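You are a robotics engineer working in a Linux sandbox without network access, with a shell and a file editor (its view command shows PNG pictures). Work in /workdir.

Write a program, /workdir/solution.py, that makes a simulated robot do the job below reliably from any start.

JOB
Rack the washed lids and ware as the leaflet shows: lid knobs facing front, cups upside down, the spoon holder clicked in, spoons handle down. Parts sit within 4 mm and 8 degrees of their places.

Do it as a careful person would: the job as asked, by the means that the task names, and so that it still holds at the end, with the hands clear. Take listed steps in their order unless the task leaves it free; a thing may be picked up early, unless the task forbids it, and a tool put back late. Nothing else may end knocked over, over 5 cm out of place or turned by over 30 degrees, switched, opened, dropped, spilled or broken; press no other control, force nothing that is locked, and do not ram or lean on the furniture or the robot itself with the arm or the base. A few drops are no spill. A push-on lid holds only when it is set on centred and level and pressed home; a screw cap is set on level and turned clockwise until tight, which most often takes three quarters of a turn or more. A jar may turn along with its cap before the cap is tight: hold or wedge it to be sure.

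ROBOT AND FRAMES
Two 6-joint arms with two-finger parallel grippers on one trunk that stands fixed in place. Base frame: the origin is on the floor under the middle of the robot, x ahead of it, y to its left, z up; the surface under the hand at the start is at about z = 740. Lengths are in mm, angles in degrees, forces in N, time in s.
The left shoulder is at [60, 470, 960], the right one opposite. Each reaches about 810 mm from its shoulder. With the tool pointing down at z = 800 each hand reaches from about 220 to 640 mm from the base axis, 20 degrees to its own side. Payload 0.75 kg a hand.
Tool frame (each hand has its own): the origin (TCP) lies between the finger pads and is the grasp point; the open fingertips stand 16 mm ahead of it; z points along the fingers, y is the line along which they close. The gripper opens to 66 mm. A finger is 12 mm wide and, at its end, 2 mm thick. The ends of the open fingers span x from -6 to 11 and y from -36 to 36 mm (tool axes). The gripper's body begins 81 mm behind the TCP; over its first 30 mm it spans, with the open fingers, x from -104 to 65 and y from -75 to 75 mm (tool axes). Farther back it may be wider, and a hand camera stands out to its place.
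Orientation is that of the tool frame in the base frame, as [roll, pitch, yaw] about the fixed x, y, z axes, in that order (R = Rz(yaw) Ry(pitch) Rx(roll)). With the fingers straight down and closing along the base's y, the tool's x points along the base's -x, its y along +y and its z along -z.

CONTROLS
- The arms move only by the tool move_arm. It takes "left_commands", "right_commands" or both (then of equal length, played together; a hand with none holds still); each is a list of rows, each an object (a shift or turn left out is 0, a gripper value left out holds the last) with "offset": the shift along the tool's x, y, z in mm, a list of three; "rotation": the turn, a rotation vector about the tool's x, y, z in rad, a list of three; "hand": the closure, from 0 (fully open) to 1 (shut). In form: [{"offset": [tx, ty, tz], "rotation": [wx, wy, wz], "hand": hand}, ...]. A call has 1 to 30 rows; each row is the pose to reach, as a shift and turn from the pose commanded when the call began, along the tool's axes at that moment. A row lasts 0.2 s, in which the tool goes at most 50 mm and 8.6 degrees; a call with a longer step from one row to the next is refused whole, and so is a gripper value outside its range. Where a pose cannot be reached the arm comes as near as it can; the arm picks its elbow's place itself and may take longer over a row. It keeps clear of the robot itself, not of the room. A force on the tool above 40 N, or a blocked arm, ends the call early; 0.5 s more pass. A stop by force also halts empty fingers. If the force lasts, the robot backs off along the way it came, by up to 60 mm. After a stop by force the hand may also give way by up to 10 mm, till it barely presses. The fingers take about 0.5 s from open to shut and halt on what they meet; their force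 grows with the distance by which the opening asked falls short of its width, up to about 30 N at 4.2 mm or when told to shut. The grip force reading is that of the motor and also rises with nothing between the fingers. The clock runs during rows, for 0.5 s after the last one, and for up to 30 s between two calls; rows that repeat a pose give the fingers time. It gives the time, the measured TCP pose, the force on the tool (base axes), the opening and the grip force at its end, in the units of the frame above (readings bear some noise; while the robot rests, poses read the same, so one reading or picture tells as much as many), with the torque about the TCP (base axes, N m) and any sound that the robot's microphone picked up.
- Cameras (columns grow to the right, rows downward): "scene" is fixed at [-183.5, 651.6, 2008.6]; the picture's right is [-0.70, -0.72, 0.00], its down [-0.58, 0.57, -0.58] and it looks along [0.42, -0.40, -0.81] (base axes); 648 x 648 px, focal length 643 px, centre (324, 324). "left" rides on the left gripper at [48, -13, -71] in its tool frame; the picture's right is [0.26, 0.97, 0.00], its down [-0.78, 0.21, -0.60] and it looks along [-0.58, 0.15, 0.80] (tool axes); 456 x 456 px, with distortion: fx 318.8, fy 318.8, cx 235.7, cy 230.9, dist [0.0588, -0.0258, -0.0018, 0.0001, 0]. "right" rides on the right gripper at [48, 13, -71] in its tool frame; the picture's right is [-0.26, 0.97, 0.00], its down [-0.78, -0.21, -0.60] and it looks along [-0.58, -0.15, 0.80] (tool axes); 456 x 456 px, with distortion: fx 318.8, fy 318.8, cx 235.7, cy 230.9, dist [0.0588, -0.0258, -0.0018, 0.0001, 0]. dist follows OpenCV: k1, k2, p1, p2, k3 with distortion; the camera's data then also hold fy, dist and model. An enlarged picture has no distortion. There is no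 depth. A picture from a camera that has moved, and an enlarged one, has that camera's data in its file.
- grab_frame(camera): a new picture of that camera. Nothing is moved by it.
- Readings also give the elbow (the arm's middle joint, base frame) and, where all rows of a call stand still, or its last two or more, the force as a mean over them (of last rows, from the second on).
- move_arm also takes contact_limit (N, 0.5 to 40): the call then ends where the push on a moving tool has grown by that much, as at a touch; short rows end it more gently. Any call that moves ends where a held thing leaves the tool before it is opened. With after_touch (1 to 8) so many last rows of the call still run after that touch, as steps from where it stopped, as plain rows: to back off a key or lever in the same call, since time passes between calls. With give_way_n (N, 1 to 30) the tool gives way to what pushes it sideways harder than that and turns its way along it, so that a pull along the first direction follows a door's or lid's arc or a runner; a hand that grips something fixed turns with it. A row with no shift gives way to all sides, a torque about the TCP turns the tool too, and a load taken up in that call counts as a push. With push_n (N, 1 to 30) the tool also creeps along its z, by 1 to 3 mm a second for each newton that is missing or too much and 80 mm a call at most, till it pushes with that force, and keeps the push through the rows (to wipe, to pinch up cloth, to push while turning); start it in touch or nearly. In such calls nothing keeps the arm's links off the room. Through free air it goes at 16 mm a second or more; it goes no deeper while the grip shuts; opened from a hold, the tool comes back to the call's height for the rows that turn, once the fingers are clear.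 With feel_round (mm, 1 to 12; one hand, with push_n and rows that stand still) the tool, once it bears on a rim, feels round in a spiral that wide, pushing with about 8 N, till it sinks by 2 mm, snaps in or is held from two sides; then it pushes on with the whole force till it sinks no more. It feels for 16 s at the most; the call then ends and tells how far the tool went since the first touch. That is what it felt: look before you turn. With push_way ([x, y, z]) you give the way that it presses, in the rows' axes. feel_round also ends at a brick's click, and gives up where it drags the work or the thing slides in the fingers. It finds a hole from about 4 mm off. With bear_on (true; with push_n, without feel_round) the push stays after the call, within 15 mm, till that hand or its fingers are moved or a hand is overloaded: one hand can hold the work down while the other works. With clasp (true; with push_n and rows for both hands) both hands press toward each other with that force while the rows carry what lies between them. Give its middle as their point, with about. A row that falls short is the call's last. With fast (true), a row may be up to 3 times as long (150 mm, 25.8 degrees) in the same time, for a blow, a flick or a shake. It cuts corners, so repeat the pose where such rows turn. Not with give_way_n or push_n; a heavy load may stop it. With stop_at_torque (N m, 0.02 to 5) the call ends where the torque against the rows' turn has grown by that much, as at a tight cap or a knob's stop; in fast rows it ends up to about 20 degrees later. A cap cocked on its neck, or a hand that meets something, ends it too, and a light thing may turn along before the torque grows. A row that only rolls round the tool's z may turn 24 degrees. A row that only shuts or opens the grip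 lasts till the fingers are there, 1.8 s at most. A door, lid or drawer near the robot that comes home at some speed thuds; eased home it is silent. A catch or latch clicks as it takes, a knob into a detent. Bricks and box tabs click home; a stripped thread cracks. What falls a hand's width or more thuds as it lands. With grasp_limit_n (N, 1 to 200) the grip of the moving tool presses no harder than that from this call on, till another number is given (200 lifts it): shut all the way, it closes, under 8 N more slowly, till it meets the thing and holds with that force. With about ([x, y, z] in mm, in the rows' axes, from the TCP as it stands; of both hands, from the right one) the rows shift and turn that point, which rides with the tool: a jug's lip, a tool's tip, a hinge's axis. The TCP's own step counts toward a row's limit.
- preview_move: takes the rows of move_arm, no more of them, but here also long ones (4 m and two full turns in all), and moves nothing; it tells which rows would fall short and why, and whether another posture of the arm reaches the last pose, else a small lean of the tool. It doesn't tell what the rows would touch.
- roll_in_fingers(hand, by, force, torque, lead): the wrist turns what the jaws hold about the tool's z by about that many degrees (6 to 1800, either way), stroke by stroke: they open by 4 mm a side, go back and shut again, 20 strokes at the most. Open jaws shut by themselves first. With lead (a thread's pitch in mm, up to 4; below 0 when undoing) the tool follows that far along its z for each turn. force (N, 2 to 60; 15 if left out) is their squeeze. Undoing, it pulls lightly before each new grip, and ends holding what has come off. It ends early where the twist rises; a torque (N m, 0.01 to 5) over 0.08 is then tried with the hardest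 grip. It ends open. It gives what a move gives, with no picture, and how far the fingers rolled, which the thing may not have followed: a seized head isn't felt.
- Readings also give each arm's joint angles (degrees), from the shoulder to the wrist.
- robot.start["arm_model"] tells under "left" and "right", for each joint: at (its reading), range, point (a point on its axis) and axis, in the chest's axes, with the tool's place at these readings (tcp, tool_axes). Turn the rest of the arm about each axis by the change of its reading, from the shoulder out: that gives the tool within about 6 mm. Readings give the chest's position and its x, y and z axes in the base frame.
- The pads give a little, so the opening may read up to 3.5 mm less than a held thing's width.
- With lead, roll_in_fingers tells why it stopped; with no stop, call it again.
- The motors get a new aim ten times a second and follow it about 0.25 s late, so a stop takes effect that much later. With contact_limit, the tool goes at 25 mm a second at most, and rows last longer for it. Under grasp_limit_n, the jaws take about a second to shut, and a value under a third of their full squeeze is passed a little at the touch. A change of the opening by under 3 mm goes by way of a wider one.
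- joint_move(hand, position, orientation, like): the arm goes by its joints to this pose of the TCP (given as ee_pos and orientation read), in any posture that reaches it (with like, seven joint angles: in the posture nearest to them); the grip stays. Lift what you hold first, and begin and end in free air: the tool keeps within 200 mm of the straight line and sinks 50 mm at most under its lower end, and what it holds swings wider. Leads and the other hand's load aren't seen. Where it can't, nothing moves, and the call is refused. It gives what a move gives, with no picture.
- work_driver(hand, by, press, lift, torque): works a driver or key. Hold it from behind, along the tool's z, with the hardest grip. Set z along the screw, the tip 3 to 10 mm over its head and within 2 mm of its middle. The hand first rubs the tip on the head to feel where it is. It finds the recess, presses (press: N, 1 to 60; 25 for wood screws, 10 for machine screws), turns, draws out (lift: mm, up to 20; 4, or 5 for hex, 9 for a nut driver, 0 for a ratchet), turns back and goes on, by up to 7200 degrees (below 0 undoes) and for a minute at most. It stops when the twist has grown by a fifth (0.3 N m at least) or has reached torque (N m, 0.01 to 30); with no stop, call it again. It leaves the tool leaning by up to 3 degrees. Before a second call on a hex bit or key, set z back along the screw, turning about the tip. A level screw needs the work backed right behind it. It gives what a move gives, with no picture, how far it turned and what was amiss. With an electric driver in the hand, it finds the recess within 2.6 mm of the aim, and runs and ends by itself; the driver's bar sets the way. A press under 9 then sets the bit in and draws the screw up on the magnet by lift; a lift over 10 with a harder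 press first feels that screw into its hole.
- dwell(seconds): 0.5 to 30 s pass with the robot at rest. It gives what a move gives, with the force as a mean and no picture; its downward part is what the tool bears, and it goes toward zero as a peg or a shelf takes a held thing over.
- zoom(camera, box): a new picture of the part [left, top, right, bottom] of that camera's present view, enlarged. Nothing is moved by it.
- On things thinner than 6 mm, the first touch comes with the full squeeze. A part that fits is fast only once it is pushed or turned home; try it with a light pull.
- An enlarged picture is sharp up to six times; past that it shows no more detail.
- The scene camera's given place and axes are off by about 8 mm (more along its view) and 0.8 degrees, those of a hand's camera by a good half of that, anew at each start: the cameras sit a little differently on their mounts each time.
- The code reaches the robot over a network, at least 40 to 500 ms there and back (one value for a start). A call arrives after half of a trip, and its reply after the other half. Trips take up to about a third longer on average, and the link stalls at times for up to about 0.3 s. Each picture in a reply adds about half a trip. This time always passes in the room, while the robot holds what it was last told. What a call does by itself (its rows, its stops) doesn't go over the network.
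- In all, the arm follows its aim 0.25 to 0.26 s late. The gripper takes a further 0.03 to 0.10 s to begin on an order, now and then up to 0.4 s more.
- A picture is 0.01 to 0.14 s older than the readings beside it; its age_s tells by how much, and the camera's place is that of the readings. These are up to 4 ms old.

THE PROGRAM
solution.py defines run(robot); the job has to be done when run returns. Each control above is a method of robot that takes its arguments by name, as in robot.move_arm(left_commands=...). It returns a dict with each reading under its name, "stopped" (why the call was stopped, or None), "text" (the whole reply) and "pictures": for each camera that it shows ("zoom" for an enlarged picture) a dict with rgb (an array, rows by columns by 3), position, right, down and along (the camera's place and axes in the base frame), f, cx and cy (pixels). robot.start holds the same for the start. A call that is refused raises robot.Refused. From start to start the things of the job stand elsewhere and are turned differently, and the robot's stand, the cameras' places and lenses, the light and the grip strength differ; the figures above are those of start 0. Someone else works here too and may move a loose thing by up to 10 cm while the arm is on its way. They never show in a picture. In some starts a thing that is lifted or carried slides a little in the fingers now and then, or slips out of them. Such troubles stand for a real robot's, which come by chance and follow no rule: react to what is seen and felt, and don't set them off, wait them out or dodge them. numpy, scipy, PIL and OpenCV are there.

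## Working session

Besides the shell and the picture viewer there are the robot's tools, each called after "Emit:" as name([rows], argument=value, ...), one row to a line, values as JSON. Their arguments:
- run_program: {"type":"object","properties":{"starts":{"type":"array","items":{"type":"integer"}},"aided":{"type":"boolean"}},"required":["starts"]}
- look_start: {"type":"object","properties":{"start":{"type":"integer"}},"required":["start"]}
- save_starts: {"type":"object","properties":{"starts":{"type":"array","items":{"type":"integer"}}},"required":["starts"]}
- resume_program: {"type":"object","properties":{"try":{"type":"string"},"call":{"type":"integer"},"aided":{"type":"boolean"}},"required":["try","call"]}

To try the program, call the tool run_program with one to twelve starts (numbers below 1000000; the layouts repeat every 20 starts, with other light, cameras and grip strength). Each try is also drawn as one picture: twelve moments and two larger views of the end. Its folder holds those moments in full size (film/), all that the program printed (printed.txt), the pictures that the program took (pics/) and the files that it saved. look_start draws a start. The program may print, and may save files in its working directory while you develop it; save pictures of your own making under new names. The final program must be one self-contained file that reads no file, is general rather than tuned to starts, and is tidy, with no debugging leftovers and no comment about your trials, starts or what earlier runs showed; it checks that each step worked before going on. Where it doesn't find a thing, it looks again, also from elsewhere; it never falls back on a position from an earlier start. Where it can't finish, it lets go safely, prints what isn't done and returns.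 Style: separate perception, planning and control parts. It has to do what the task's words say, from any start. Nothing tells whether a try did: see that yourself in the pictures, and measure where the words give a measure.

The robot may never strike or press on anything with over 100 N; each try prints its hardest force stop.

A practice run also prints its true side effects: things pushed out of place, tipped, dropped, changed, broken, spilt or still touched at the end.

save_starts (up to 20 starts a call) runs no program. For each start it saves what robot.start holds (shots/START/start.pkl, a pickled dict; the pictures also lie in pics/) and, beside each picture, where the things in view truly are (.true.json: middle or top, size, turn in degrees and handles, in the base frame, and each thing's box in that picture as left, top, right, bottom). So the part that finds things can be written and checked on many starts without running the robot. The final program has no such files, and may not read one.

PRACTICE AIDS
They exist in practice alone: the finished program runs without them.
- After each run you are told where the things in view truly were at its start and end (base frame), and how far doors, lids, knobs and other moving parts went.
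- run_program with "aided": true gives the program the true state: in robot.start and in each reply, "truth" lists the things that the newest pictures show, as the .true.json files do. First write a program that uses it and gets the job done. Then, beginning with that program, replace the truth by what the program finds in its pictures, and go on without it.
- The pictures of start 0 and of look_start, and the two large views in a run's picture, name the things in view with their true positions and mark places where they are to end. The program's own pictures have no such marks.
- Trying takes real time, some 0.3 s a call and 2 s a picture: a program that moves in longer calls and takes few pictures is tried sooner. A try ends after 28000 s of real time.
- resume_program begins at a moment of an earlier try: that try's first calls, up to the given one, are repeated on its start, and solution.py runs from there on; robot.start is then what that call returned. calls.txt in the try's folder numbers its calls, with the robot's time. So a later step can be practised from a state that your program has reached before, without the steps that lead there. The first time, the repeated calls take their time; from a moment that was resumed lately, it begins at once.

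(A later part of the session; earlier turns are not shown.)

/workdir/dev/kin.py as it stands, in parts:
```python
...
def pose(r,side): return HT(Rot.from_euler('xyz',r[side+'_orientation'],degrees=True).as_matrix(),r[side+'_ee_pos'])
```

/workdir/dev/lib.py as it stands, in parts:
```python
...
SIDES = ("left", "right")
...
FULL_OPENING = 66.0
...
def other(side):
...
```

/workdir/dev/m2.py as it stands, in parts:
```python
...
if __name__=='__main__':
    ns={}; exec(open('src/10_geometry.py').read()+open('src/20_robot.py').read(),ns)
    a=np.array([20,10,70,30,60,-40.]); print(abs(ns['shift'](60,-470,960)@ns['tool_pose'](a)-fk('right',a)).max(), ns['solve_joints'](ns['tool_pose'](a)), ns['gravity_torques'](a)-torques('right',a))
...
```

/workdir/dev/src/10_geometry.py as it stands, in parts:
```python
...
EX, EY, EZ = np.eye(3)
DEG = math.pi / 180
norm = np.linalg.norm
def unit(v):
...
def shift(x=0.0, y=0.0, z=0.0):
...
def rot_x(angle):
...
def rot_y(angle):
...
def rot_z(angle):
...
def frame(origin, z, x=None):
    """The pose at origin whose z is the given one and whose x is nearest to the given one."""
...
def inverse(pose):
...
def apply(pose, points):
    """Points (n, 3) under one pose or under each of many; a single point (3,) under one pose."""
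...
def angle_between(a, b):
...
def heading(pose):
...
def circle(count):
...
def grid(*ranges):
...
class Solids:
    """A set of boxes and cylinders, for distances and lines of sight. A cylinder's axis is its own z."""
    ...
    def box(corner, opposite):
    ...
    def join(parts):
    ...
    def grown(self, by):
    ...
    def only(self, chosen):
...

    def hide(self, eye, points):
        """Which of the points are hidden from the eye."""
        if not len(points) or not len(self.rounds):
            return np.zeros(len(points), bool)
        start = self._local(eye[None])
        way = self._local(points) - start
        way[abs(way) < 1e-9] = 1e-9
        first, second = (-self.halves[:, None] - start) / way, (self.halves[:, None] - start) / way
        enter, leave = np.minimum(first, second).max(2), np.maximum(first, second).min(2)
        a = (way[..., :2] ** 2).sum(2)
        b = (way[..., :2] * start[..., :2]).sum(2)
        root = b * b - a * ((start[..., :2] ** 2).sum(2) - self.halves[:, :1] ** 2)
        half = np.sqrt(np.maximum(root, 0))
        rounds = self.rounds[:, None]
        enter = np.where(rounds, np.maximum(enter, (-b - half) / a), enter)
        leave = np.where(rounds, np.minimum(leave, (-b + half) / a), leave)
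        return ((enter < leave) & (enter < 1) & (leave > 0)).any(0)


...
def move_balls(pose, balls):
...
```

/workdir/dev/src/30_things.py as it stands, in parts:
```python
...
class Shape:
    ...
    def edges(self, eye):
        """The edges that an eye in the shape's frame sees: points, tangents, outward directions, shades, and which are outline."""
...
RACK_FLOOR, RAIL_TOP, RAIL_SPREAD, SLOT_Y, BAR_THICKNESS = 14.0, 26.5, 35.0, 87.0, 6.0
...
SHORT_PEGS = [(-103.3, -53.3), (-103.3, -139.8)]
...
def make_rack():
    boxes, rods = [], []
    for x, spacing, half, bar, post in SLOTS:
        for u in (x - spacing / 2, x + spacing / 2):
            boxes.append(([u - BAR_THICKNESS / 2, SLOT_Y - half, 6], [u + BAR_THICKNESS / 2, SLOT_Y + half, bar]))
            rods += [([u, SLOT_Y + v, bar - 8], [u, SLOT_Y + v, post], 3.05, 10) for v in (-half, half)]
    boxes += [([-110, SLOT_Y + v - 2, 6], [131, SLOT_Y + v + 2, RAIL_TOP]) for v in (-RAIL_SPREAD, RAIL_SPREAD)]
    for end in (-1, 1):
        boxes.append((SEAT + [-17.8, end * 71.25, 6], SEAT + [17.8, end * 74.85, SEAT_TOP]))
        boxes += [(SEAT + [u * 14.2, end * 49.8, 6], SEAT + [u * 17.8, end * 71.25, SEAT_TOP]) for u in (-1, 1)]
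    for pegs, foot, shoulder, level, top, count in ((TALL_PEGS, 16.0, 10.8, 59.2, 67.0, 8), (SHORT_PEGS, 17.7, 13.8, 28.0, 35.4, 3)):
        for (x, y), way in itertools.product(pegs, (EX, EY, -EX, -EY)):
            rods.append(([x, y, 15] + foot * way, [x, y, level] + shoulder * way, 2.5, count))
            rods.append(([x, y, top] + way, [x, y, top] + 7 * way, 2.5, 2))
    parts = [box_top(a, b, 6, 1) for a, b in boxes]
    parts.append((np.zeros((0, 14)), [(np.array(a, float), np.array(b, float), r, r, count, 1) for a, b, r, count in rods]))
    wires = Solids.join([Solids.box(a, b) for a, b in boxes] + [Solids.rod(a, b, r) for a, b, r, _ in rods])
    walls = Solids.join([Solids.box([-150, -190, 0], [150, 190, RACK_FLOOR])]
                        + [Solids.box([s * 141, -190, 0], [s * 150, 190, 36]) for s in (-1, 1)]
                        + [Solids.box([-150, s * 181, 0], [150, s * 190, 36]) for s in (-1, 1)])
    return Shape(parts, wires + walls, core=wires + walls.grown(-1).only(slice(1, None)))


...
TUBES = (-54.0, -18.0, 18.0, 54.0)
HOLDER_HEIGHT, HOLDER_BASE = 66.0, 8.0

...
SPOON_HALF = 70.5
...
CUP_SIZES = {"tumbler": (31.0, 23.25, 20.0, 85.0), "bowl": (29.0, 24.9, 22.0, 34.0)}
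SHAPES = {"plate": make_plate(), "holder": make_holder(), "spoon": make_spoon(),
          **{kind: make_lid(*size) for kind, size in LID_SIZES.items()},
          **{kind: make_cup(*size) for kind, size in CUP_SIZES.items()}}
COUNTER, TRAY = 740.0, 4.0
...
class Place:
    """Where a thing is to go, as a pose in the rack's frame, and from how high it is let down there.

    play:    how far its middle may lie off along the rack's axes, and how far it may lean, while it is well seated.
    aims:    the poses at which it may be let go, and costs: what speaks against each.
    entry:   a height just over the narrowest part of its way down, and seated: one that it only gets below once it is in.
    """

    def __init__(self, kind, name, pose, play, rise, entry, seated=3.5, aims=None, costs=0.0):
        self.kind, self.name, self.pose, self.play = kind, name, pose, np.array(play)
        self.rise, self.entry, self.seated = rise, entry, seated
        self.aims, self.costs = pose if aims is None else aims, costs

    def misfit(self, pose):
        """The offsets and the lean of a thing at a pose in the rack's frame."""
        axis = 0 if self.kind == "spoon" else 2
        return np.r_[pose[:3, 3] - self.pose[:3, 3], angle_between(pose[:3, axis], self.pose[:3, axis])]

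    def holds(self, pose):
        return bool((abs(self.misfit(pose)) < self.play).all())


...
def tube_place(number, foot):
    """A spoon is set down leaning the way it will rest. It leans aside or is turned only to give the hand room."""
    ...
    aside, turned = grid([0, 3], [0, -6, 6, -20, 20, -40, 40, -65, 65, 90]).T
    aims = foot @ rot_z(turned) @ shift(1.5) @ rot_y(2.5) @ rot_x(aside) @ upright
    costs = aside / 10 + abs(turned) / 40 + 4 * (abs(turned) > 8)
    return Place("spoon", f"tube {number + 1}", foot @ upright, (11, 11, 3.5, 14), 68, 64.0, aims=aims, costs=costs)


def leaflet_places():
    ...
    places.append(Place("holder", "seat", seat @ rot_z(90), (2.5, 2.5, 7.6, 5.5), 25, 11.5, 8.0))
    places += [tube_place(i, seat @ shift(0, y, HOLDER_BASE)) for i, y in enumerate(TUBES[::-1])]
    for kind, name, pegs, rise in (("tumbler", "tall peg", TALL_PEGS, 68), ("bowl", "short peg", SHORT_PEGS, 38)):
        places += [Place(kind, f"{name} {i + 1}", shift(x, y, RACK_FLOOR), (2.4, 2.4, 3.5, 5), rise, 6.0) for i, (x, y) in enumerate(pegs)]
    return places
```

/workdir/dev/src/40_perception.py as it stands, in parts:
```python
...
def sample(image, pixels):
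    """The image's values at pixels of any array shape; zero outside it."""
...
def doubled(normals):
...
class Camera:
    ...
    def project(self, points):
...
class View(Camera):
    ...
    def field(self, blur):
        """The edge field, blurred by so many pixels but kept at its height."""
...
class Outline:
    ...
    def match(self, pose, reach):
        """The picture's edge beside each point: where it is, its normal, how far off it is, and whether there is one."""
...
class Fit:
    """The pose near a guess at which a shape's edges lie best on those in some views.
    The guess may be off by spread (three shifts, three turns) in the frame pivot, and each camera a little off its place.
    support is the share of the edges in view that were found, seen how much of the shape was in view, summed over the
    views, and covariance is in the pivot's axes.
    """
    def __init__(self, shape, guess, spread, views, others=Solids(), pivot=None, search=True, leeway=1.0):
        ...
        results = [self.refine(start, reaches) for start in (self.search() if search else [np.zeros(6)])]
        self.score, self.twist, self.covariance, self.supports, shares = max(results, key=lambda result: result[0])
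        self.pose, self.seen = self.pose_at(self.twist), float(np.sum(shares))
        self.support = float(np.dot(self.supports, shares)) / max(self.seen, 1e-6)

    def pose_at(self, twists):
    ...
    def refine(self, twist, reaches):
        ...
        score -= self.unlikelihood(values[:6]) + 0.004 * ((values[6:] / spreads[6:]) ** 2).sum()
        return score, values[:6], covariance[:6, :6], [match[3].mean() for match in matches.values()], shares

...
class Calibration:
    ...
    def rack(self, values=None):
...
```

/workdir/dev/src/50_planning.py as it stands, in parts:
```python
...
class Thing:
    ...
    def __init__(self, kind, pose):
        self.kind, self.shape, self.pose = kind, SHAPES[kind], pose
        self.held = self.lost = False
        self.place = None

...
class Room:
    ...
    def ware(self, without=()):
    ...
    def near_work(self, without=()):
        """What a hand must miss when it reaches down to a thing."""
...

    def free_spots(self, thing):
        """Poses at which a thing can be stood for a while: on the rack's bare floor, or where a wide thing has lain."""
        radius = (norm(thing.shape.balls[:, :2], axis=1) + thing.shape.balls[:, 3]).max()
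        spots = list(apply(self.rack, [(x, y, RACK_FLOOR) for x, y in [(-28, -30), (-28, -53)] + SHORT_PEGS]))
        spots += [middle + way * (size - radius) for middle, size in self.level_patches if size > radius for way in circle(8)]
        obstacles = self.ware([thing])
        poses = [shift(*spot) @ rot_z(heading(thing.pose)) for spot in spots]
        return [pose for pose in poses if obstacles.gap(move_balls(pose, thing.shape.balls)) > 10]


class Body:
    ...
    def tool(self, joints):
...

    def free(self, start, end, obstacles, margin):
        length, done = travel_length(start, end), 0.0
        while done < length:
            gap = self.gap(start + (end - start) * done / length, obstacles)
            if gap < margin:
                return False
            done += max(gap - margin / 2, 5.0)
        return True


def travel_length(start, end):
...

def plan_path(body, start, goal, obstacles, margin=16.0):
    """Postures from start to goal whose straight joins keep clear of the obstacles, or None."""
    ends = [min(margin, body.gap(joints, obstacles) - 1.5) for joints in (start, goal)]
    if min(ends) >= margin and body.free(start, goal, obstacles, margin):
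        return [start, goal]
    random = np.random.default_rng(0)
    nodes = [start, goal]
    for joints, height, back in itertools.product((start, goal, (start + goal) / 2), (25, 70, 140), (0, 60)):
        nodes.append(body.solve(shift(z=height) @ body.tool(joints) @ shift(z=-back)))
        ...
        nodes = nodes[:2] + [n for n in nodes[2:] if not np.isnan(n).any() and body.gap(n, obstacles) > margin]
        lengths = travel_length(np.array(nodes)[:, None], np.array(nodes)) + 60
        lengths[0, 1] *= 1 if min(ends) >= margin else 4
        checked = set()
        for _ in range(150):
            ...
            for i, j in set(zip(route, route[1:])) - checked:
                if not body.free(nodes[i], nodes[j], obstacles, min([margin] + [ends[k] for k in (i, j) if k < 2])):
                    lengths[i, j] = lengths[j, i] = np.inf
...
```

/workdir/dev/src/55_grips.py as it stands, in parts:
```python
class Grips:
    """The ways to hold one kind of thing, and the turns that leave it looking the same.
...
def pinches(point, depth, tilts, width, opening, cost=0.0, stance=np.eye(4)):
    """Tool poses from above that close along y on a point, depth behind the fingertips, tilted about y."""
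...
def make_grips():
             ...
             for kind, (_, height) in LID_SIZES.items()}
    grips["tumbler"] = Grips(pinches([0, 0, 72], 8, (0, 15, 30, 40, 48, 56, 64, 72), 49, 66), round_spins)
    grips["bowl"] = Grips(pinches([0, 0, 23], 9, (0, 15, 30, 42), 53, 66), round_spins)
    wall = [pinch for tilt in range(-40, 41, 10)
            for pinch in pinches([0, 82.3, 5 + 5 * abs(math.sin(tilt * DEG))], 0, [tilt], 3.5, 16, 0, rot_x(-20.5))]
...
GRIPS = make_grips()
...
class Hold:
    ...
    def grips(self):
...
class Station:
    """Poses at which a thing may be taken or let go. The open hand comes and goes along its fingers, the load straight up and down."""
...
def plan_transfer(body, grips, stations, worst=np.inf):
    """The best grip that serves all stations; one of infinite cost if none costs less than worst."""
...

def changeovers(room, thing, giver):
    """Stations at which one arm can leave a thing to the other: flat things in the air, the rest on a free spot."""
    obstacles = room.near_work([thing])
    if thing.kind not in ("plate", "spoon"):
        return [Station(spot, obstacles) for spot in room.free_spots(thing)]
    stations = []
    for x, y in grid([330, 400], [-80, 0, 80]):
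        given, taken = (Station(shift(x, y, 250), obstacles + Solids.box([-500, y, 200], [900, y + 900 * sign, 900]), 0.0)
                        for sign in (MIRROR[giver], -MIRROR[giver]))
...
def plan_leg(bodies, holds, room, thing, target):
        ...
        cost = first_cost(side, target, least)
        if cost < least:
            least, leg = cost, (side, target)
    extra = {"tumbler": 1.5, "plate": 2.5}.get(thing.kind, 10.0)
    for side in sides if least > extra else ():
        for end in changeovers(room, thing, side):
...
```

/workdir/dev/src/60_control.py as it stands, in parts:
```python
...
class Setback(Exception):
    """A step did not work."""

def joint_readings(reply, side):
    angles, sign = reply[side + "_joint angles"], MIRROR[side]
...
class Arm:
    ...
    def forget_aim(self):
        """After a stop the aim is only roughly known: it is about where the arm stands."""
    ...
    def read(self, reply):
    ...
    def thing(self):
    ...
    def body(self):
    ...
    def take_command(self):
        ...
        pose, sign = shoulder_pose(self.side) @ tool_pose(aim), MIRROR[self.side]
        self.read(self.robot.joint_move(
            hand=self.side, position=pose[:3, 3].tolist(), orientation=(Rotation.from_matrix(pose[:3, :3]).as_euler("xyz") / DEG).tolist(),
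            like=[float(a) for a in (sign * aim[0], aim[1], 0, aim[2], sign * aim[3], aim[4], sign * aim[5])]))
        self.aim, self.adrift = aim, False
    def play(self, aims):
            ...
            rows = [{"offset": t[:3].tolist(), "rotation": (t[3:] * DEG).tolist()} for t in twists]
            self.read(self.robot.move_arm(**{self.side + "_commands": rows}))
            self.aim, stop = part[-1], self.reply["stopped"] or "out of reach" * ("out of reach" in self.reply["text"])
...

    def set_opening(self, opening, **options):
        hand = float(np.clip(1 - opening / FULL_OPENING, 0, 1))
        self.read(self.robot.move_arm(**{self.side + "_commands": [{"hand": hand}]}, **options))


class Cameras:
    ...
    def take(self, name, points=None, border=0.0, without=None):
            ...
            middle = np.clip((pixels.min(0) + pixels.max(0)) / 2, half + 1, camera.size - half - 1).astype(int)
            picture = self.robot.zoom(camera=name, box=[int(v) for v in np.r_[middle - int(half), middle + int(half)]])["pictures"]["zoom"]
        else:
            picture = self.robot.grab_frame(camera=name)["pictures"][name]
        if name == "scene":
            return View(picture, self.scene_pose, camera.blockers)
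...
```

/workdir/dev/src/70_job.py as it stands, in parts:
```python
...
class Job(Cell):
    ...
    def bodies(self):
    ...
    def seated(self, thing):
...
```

View /tmp/a.png

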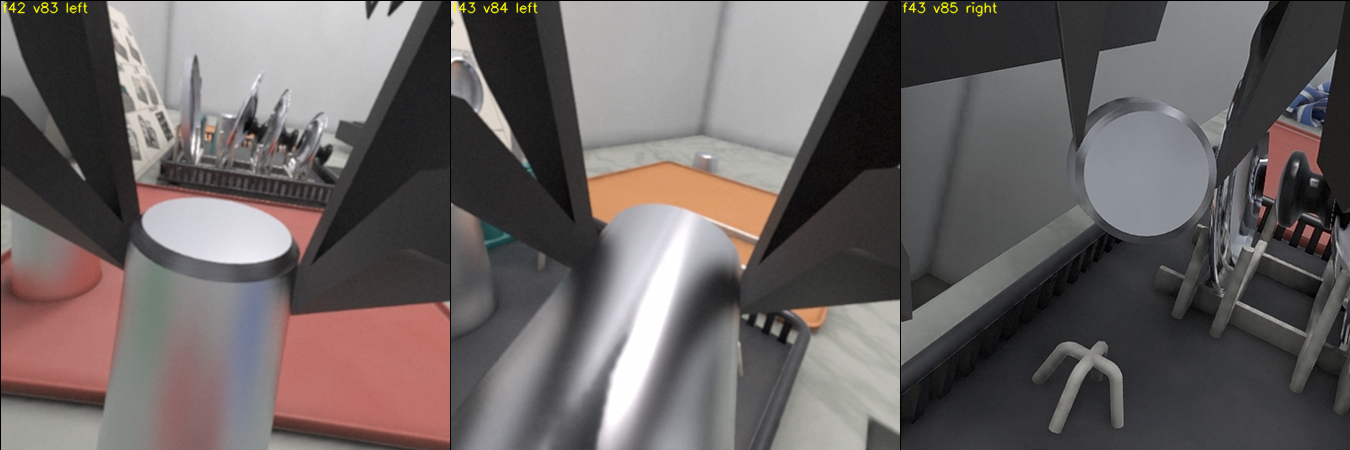

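```bash
cd /workdir/dev
python3 - <<'E'
def sub(path,*pairs):
    s=open(path).read()
    for a,b in pairs:
        assert s.count(a)==1,(path,a,s.count(a))
        s=s.replace(a,b)
    open(path,'w').write(s)

sub('src/10_geometry.py',
('''    def hide(self, eye, points):
        """Which of the points are hidden from the eye."""
        if not len(points) or not len(self.rounds):
            return np.zeros(len(points), bool)
''','''    def hide(self, eye, points):
        """Which of the points are hidden from the eye."""
        return self.free_share(eye, points) < 1

    def free_share(self, eye, points):
        """How much of the way from the eye to each point is free."""
        if not len(points) or not len(self.rounds):
            return np.ones(len(points))
'''),
("        return ((enter < leave) & (enter < 1) & (leave > 0)).any(0)\n","        return np.where((enter < leave) & (leave > 0), enter, 1.0).min(0, initial=1.0)\n"))

sub('src/30_things.py',
('''    walls = Solids.join([Solids.box([-150, -190, 0], [150, 190, RACK_FLOOR])]
                        + [Solids.box([s * 141''','''    walls = Solids.join([Solids.box([s * 141'''),
("core=wires + walls.grown(-1).only(slice(1, None)))","core=wires + walls.grown(-1))"),
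('''    play:    how far its middle may lie off along the rack's axes, and how far it may lean, while it is well seated.
''','''    play:    how far it can lie off along the rack's axes, and how far it can lean, while it is seated; neat: what is aimed at.
'''),
("seated=3.5, aims=None, costs=0.0):\n        self.kind, self.name, self.pose, self.play = kind, name, pose, np.array(play)\n",
 "seated=3.5, aims=None, costs=0.0, neat=None):\n        self.kind, self.name, self.pose, self.play, self.neat = kind, name, pose, play, neat or play\n"),
('''        """The offsets and the lean of a thing at a pose in the rack's frame."""
        axis = 0 if self.kind == "spoon" else 2
        return np.r_[pose[:3, 3] - self.pose[:3, 3], angle_between(pose[:3, axis], self.pose[:3, axis])]

    def holds(self, pose):
        return bool((abs(self.misfit(pose)) < self.play).all())
''','''        """The offsets and the lean of a thing at a pose in the rack's frame; a spoon's offsets are those of its handle's end."""
        axis, point = (0, -SPOON_HALF * EX) if self.kind == "spoon" else (2, 0 * EZ)
        return np.r_[apply(pose, point) - apply(self.pose, point), angle_between(pose[:3, axis], self.pose[:3, axis])]

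    def holds(self, pose, neatly=False):
        return bool((abs(self.misfit(pose)) < (self.neat if neatly else self.play)).all())
'''),
("shift(1.5) @ rot_y(2.5) @ rot_x(aside)","shift(1.2) @ rot_y(3.0) @ rot_x(aside)"),
("(11, 11, 3.5, 14), 68, 64.0, aims=aims, costs=costs)","(8.5, 8.5, 4, 15), 70, 7.0, 3.5, aims, costs, (4, 4, 4, 7.5))"),
("seat @ shift(0, y, HOLDER_BASE)","seat @ shift(0, y, TUBE_FLOOR)"),
("HOLDER_HEIGHT, HOLDER_BASE = 66.0, 8.0","HOLDER_HEIGHT, HOLDER_BASE, TUBE_FLOOR = 66.0, 8.0, 6.8"),
("shift(x, y, RACK_FLOOR), (2.4, 2.4, 3.5, 5), rise, 6.0) for i, (x, y) in enumerate(pegs)]","shift(x, y, RACK_FLOOR), (4, 4, 4, 8), rise, 6.0, neat=(2.2, 2.2, 3.5, 5))\n                   for i, (x, y) in enumerate(pegs)]"))

sub('src/40_perception.py',
("self.score, self.twist, self.covariance, self.supports, shares = max(results, key=lambda result: result[0])\n        self.pose, self.seen = self.pose_at(self.twist), float(np.sum(shares))\n        self.support = float(np.dot(self.supports, shares)) / max(self.seen, 1e-6)",
 "self.score, self.twist, self.covariance, self.supports, shares = max(results, key=lambda result: result[0])\n        self.pose, self.seen = self.pose_at(self.twist), float(np.sum(shares))\n        self.support = float(np.dot(list(self.supports.values()), shares)) / max(self.seen, 1e-6)"),
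("[match[3].mean() for match in matches.values()], shares","{k: match[3].mean() for k, match in matches.items()}, shares"),
("support is the share of the edges in view that were found, seen how","support is the share of the edges in view that were found (supports: for each view), seen how"),
("""how much of the shape was in view, summed over the
    views, and covariance""","""how much of the shape was in
    view, summed over the views, and covariance"""))

s=open('src/45_finding.py').read()
s+='''

def attitudes(kind):
    """Turns that cover the ways in which a fallen thing may lie."""
    if kind == "spoon":
        yaw, pitch, roll = grid(range(0, 360, 9), [-18, 0, 18], [0, 180]).T
        return rot_z(yaw) @ rot_y(pitch) @ rot_x(roll)
    if kind == "holder":
        yaw, roll = grid(range(0, 360, 10), [0, 30, 60, 90, 180]).T
        return rot_z(yaw) @ rot_x(roll)
    tilts = (0, 11, 23, 36, 50, 65, 80, 96, 115, 135, 153, 167, 180)
    return np.vstack([rot_z(np.linspace(0, 360, 1 + int(26 * math.sin(tilt * DEG)), endpoint=False)) @ rot_y(tilt) for tilt in tilts])


def fallen_guesses(kind, views, middle, reach, relief):
    """Poses in any attitude, at rest on a relief, at which the views show something like a thing; the likeliest first."""
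    shape, pitch, tile, rim = SHAPES[kind], 4.0, 25, 26
    count = tile * math.ceil(2 * reach / pitch / tile)
    steps = (np.arange(-rim, count + rim) - count / 2) * pitch
    spots = np.stack(np.meshgrid(middle[0] + steps, middle[1] + steps, indexing="ij"), -1)
    tops = relief(spots.reshape(-1, 2)).reshape(spots.shape[:2])
    floors, inner = np.stack([tops, ndimage.minimum_filter(tops, 4)]), spots[rim:-rim, rim:-rim]
    found = []
    for attitude in attitudes(kind):
        heights = np.full((2, count, count), -np.inf)
        for x, y, z, radius in move_balls(attitude, shape.balls[::2]):
            i, j = rim + round(x / pitch), rim + round(y / pitch)
            heights = np.maximum(heights, floors[:, i:i + count, j:j + count] + radius - z)
        origins = np.concatenate([np.broadcast_to(inner, (2,) + inner.shape), heights[..., None]], -1)
        for i, j in itertools.product(range(0, count, tile), repeat=2):
            part = origins[:, i:i + tile, j:j + tile].reshape(-1, 3)
            centre, scores = np.median(part, 0), np.zeros(len(part))
            for view in views:
                points, tangents, *_ = shape.edges(apply(inverse(shift(*centre) @ attitude), view.eye))
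                points, tangents = (apply(attitude, v[::1 + len(v) // 70]) for v in (points, tangents))
                pixels = view.project(centre + points)
                normals = unit((view.project(centre + points + 0.1 * tangents) - pixels)[:, ::-1] * [1, -1])
                nearness = (norm(centre - view.eye) / norm(part - view.eye, axis=1))[:, None, None]
                pixels = view.project(part)[:, None] + nearness * (pixels - view.project(centre))
                scores += (sample(view.field(2.6 * view.focal / norm(centre - view.eye)), pixels) * doubled(normals)).sum(-1).mean(-1)
            found.append((scores.max(), shift(*part[scores.argmax()]) @ attitude))
    return [pose for _, pose in sorted(found, key=lambda pair: -pair[0])]


def find_fallen(kind, views, middle, reach, relief, others):
    """The best fit of a thing that lies anyhow within reach of a point, clear of other things; None if there is none."""
    shape, spread = SHAPES[kind], [5, 5, 6, 8, 8, 8]

    def ranked(fits):
        clear = [fit for fit in fits if fit.seen > 0.8 and others.gap(move_balls(fit.pose, shape.balls)) > -4]
        return sorted(clear, key=lambda fit: -fit.score)

    fits = ranked(Fit(shape, guess, spread, views, others, search=False) for guess in fallen_guesses(kind, views, middle, reach, relief)[:40])
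    fits = ranked(Fit(shape, fit.pose, spread, views, others) for fit in fits[:5])
    return fits[0] if fits else None
'''
open('src/45_finding.py','w').write(s)

sub('src/50_planning.py',
('''        self.held = self.lost = False
''','''        self.first_pose, self.held, self.lost = pose, False, False
'''),
('''    def free_spots(self, thing):
        """Poses at which a thing can be stood for a while: on the rack's bare floor, or where a wide thing has lain."""
        radius = (norm(thing.shape.balls[:, :2], axis=1) + thing.shape.balls[:, 3]).max()
        spots = list(apply(self.rack, [(x, y, RACK_FLOOR) for x, y in [(-28, -30), (-28, -53)] + SHORT_PEGS]))
        spots += [middle + way * (size - radius) for middle, size in self.level_patches if size > radius for way in circle(8)]
        obstacles = self.ware([thing])
        poses = [shift(*spot) @ rot_z(heading(thing.pose)) for spot in spots]
        return [pose for pose in poses if obstacles.gap(move_balls(pose, thing.shape.balls)) > 10]
''','''    def in_rack(self, points):
        return (abs(apply(inverse(self.rack), points)[..., :2]) < [145, 185]).all(-1)

    def relief(self, spots):
        """The height of what is known to lie at some spots on the counter."""
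        points, eye = np.c_[spots, np.zeros(len(spots))], np.r_[spots.mean(0), 1e5]
        solids = self.near_work()
        tops = np.concatenate([eye[2] * (1 - solids.free_share(eye, part)) for part in np.array_split(points, 1 + len(points) // 2000)])
        return np.maximum(tops, np.where(self.in_rack(points), RACK_FLOOR, TRAY / 2))

    def ground(self, thing):
        """The height of the surface that a thing rests on: the rack's floor, a tray or the counter."""
        balls = move_balls(thing.pose, thing.shape.balls)
        if self.in_rack(thing.pose[:3, 3]):
            return RACK_FLOOR
        return TRAY if (balls[:, 2] - balls[:, 3]).min() > TRAY / 2 else 0.0

    def free_spots(self, thing):
        """Poses at which a thing can be stood for a while: where it was found, where a wide thing has lain, or in the rack."""
        radius = (norm(thing.shape.balls[:, :2], axis=1) + thing.shape.balls[:, 3]).max()
        spots = [middle + way * (size - radius) for middle, size in self.level_patches if size > radius for way in circle(8)]
        if thing.kind in CUP_SIZES:
            spots += list(apply(self.rack, [(x, y, RACK_FLOOR) for x, y in [(-28, -30), (-28, -53)] + SHORT_PEGS]))
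        poses = [thing.first_pose] + [shift(*spot) @ rot_z(heading(thing.first_pose)) for spot in spots if thing.kind != "spoon"]
        obstacles = self.ware([thing])
        return [pose for pose in poses if obstacles.gap(move_balls(pose, thing.shape.balls)) > 5]
'''),
('''    def free(self, start, end, obstacles, margin):
        length, done = travel_length(start, end), 0.0
        while done < length:
            gap = self.gap(start + (end - start) * done / length, obstacles)
            if gap < margin:
                return False
            done += max(gap - margin / 2, 5.0)
        return True
''','''    def free(self, start, end, obstacles, margin, end_margins):
        """Whether the straight join of two postures keeps a margin, which may be smaller towards either end."""
        length, done = travel_length(start, end), 0.0
        while done < length:
            gap = self.gap(start + (end - start) * done / length, obstacles)
            wanted = min(margin, end_margins[0] + 0.12 * max(done - 20, 0), end_margins[1] + 0.12 * max(length - done - 20, 0))
            if gap < wanted:
                return False
            done += max(gap - wanted / 2, 5.0)
        return True

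    def is_low(self, joints):
        """Whether the fingers or their load are as low as the ware on the counter."""
        return move_balls(self.tool(joints), self.front)[:, 2].min() < 105
'''),
('''def plan_path(body, start, goal, obstacles, margin=16.0):
    """Postures from start to goal whose straight joins keep clear of the obstacles, or None."""
    ends = [min(margin, body.gap(joints, obstacles) - 1.5) for joints in (start, goal)]
    if min(ends) >= margin and body.free(start, goal, obstacles, margin):
        return [start, goal]
''','''def plan_path(body, start, goal, obstacles, margin):
    """Postures from start to goal whose straight joins keep clear of the obstacles and rather high up, or None."""
    ends = {k: body.gap(joints, obstacles) - 1.5 for k, joints in enumerate((start, goal))}
    if not (body.is_low(start) or body.is_low(goal)) and body.free(start, goal, obstacles, margin, ends):
        return [start, goal]
'''),
("(25, 70, 140), (0, 60))","(30, 80, 150, 220), (0, 60))"),
('''        lengths = travel_length(np.array(nodes)[:, None], np.array(nodes)) + 60
        lengths[0, 1] *= 1 if min(ends) >= margin else 4
''','''        low = np.array([body.is_low(node) for node in nodes], float)
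        lengths = travel_length(np.array(nodes)[:, None], np.array(nodes)) * (1 + low + low[:, None]) + 60
'''),
("obstacles, min([margin] + [ends[k] for k in (i, j) if k < 2])):","obstacles, margin, [ends.get(k, margin) for k in (i, j)]):"))

sub('src/55_grips.py',
('''    grips["tumbler"] = Grips(pinches([0, 0, 72], 8, (0, 15, 30, 40, 48, 56, 64, 72), 49, 66), round_spins)
    grips["bowl"] = Grips(pinches([0, 0, 23], 9, (0, 15, 30, 42), 53, 66), round_spins)
''','''    grips["tumbler"] = Grips(pinches([0, 0, 72], 8, (0, 15, 30, 40, 48, 56, 64, 72, 85), 49, 66), round_spins)
    grips["bowl"] = Grips(pinches([0, 0, 23], 9, (0, 15, 30, 42, 55), 53, 66), round_spins)
'''),
('''def changeovers(room, thing, giver):
    """Stations at which one arm can leave a thing to the other: flat things in the air, the rest on a free spot."""
    obstacles = room.near_work([thing])
    if thing.kind not in ("plate", "spoon"):
        return [Station(spot, obstacles) for spot in room.free_spots(thing)]
    stations = []
    for x, y in grid([330, 400], [-80, 0, 80]):
''','''def changeovers(room, thing, giver):
    """Stations at which an arm can leave a thing to be taken anew: free spots, and for the plate also the other hand."""
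    obstacles = room.near_work([thing])
    stations = [Station(spot, obstacles) for spot in room.free_spots(thing) if thing.held or norm(spot - thing.pose) > 20]
    for x, y in grid([330, 400], [-80, 0, 80]) if thing.kind == "plate" else ():
'''),
('''            if cost < least:
                cost += plan_transfer(bodies[other(side)], GRIPS[thing.kind], [end.taker or end, target], least - cost).cost
''','''            if cost < least:
                cost += min(plan_transfer(bodies[taker], GRIPS[thing.kind], [end.taker or end, target], least - cost).cost
                            for taker in ([other(side)] if end.taker else SIDES))
'''))

sub('src/60_control.py',
('''def joint_readings''','''def order(robot, control, **arguments):
    try:
        return getattr(robot, control)(**arguments)
    except robot.Refused as refusal:
        raise Setback(f"{control} was refused: {refusal}") from None


def joint_readings'''),
('''        self.read(self.robot.joint_move(
            hand=self.side, position=pose[:3, 3].tolist(), orientation=(Rotation.from_matrix(pose[:3, :3]).as_euler("xyz") / DEG).tolist(),
''','''        self.read(order(
            self.robot, "joint_move", hand=self.side, position=pose[:3, 3].tolist(),
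            orientation=(Rotation.from_matrix(pose[:3, :3]).as_euler("xyz") / DEG).tolist(),
'''),
('self.read(self.robot.move_arm(**{self.side + "_commands": rows}))','self.read(order(self.robot, "move_arm", **{self.side + "_commands": rows}))'),
('''    def set_opening(self, opening, **options):
        hand = float(np.clip(1 - opening / FULL_OPENING, 0, 1))
        self.read(self.robot.move_arm(**{self.side + "_commands": [{"hand": hand}]}, **options))
''','''    def set_opening(self, opening):
        if opening == 0 or abs(opening - self.width) > 1:
            hand = float(np.clip(1 - opening / FULL_OPENING, 0, 1))
            self.read(order(self.robot, "move_arm", **{self.side + "_commands": [{"hand": hand}]}))
            if self.reply["stopped"]:
                self.forget_aim()
'''),
('''            picture = self.robot.zoom(camera=name, box=[int(v) for v in np.r_[middle - int(half), middle + int(half)]])["pictures"]["zoom"]
        else:
            picture = self.robot.grab_frame(camera=name)["pictures"][name]
''','''            box = [int(v) for v in np.r_[middle - int(half), middle + int(half)]]
            picture = order(self.robot, "zoom", camera=name, box=box)["pictures"]["zoom"]
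        else:
            picture = order(self.robot, "grab_frame", camera=name)["pictures"][name]
'''))
E
./build.sh; ls ../runs/028_start3/pics | head -5; sed -n 1,200p src/70_job.py | grep -n "def \|margin" | head -40
```

```text
295_zoom.json
295_zoom.png
297_right.json
297_right.png
300_right.json
18:    def __init__(self, robot):
23:    def obstacles(self, side):
27:    def go(self, side, joints, margin=16.0):
30:            corners = plan_path(arm.body, arm.joints, joints, self.obstacles(side), margin)
35:    def rest(self, side, points):
41:    def find_rack(self):
64:    def calibrate(self, side):
72:            margin = 38.0 if sightings < 2 else 20.0
77:                if camera.sees(apply(self.room.rack, RACK_POINTS)).mean() > 0.65 and arm.body.gap(postures[index], obstacles) > margin:
81:            self.go(side, postures[index], margin)
94:    def calibrate_scene_camera(self):
101:    def overlook(self, side, points, distances, count=1, earlier=(), subject=None, margin=22.0, zoom=True):
112:            index = clearest_view(arm.body, self.cameras.lenses[side], postures, costs, points, screens, obstacles, margin)
120:    def scene_views(self, points, border, subject=None):
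126:    def survey(self, side):
145:    def prepare(self):
155:    def sight(self, thing, views):
170:    def check_grip(self, side, views):
180:    def glance(self, side, thing):
184:    def watch(self, side, thing):
189:    def watch_again(self, side, thing):
200:    def bodies(self):
```

```bash
cd /workdir/dev; wc -l src/*.py; cat build.sh
```

```text
   214 src/10_geometry.py
   125 src/20_robot.py
   243 src/30_things.py
   319 src/40_perception.py
   123 src/45_finding.py
   249 src/50_planning.py
   136 src/55_grips.py
   212 src/60_control.py
   375 src/70_job.py
  1996 total
#!/bin/bash
# build.sh [extra files]: sources (+ development files) -> solution.py
cd /workdir/dev; cat src/*.py > lib.py; cat lib.py "$@" > ../solution.py; python3 -c "import ast;ast.parse(open('/workdir/solution.py').read())"
```

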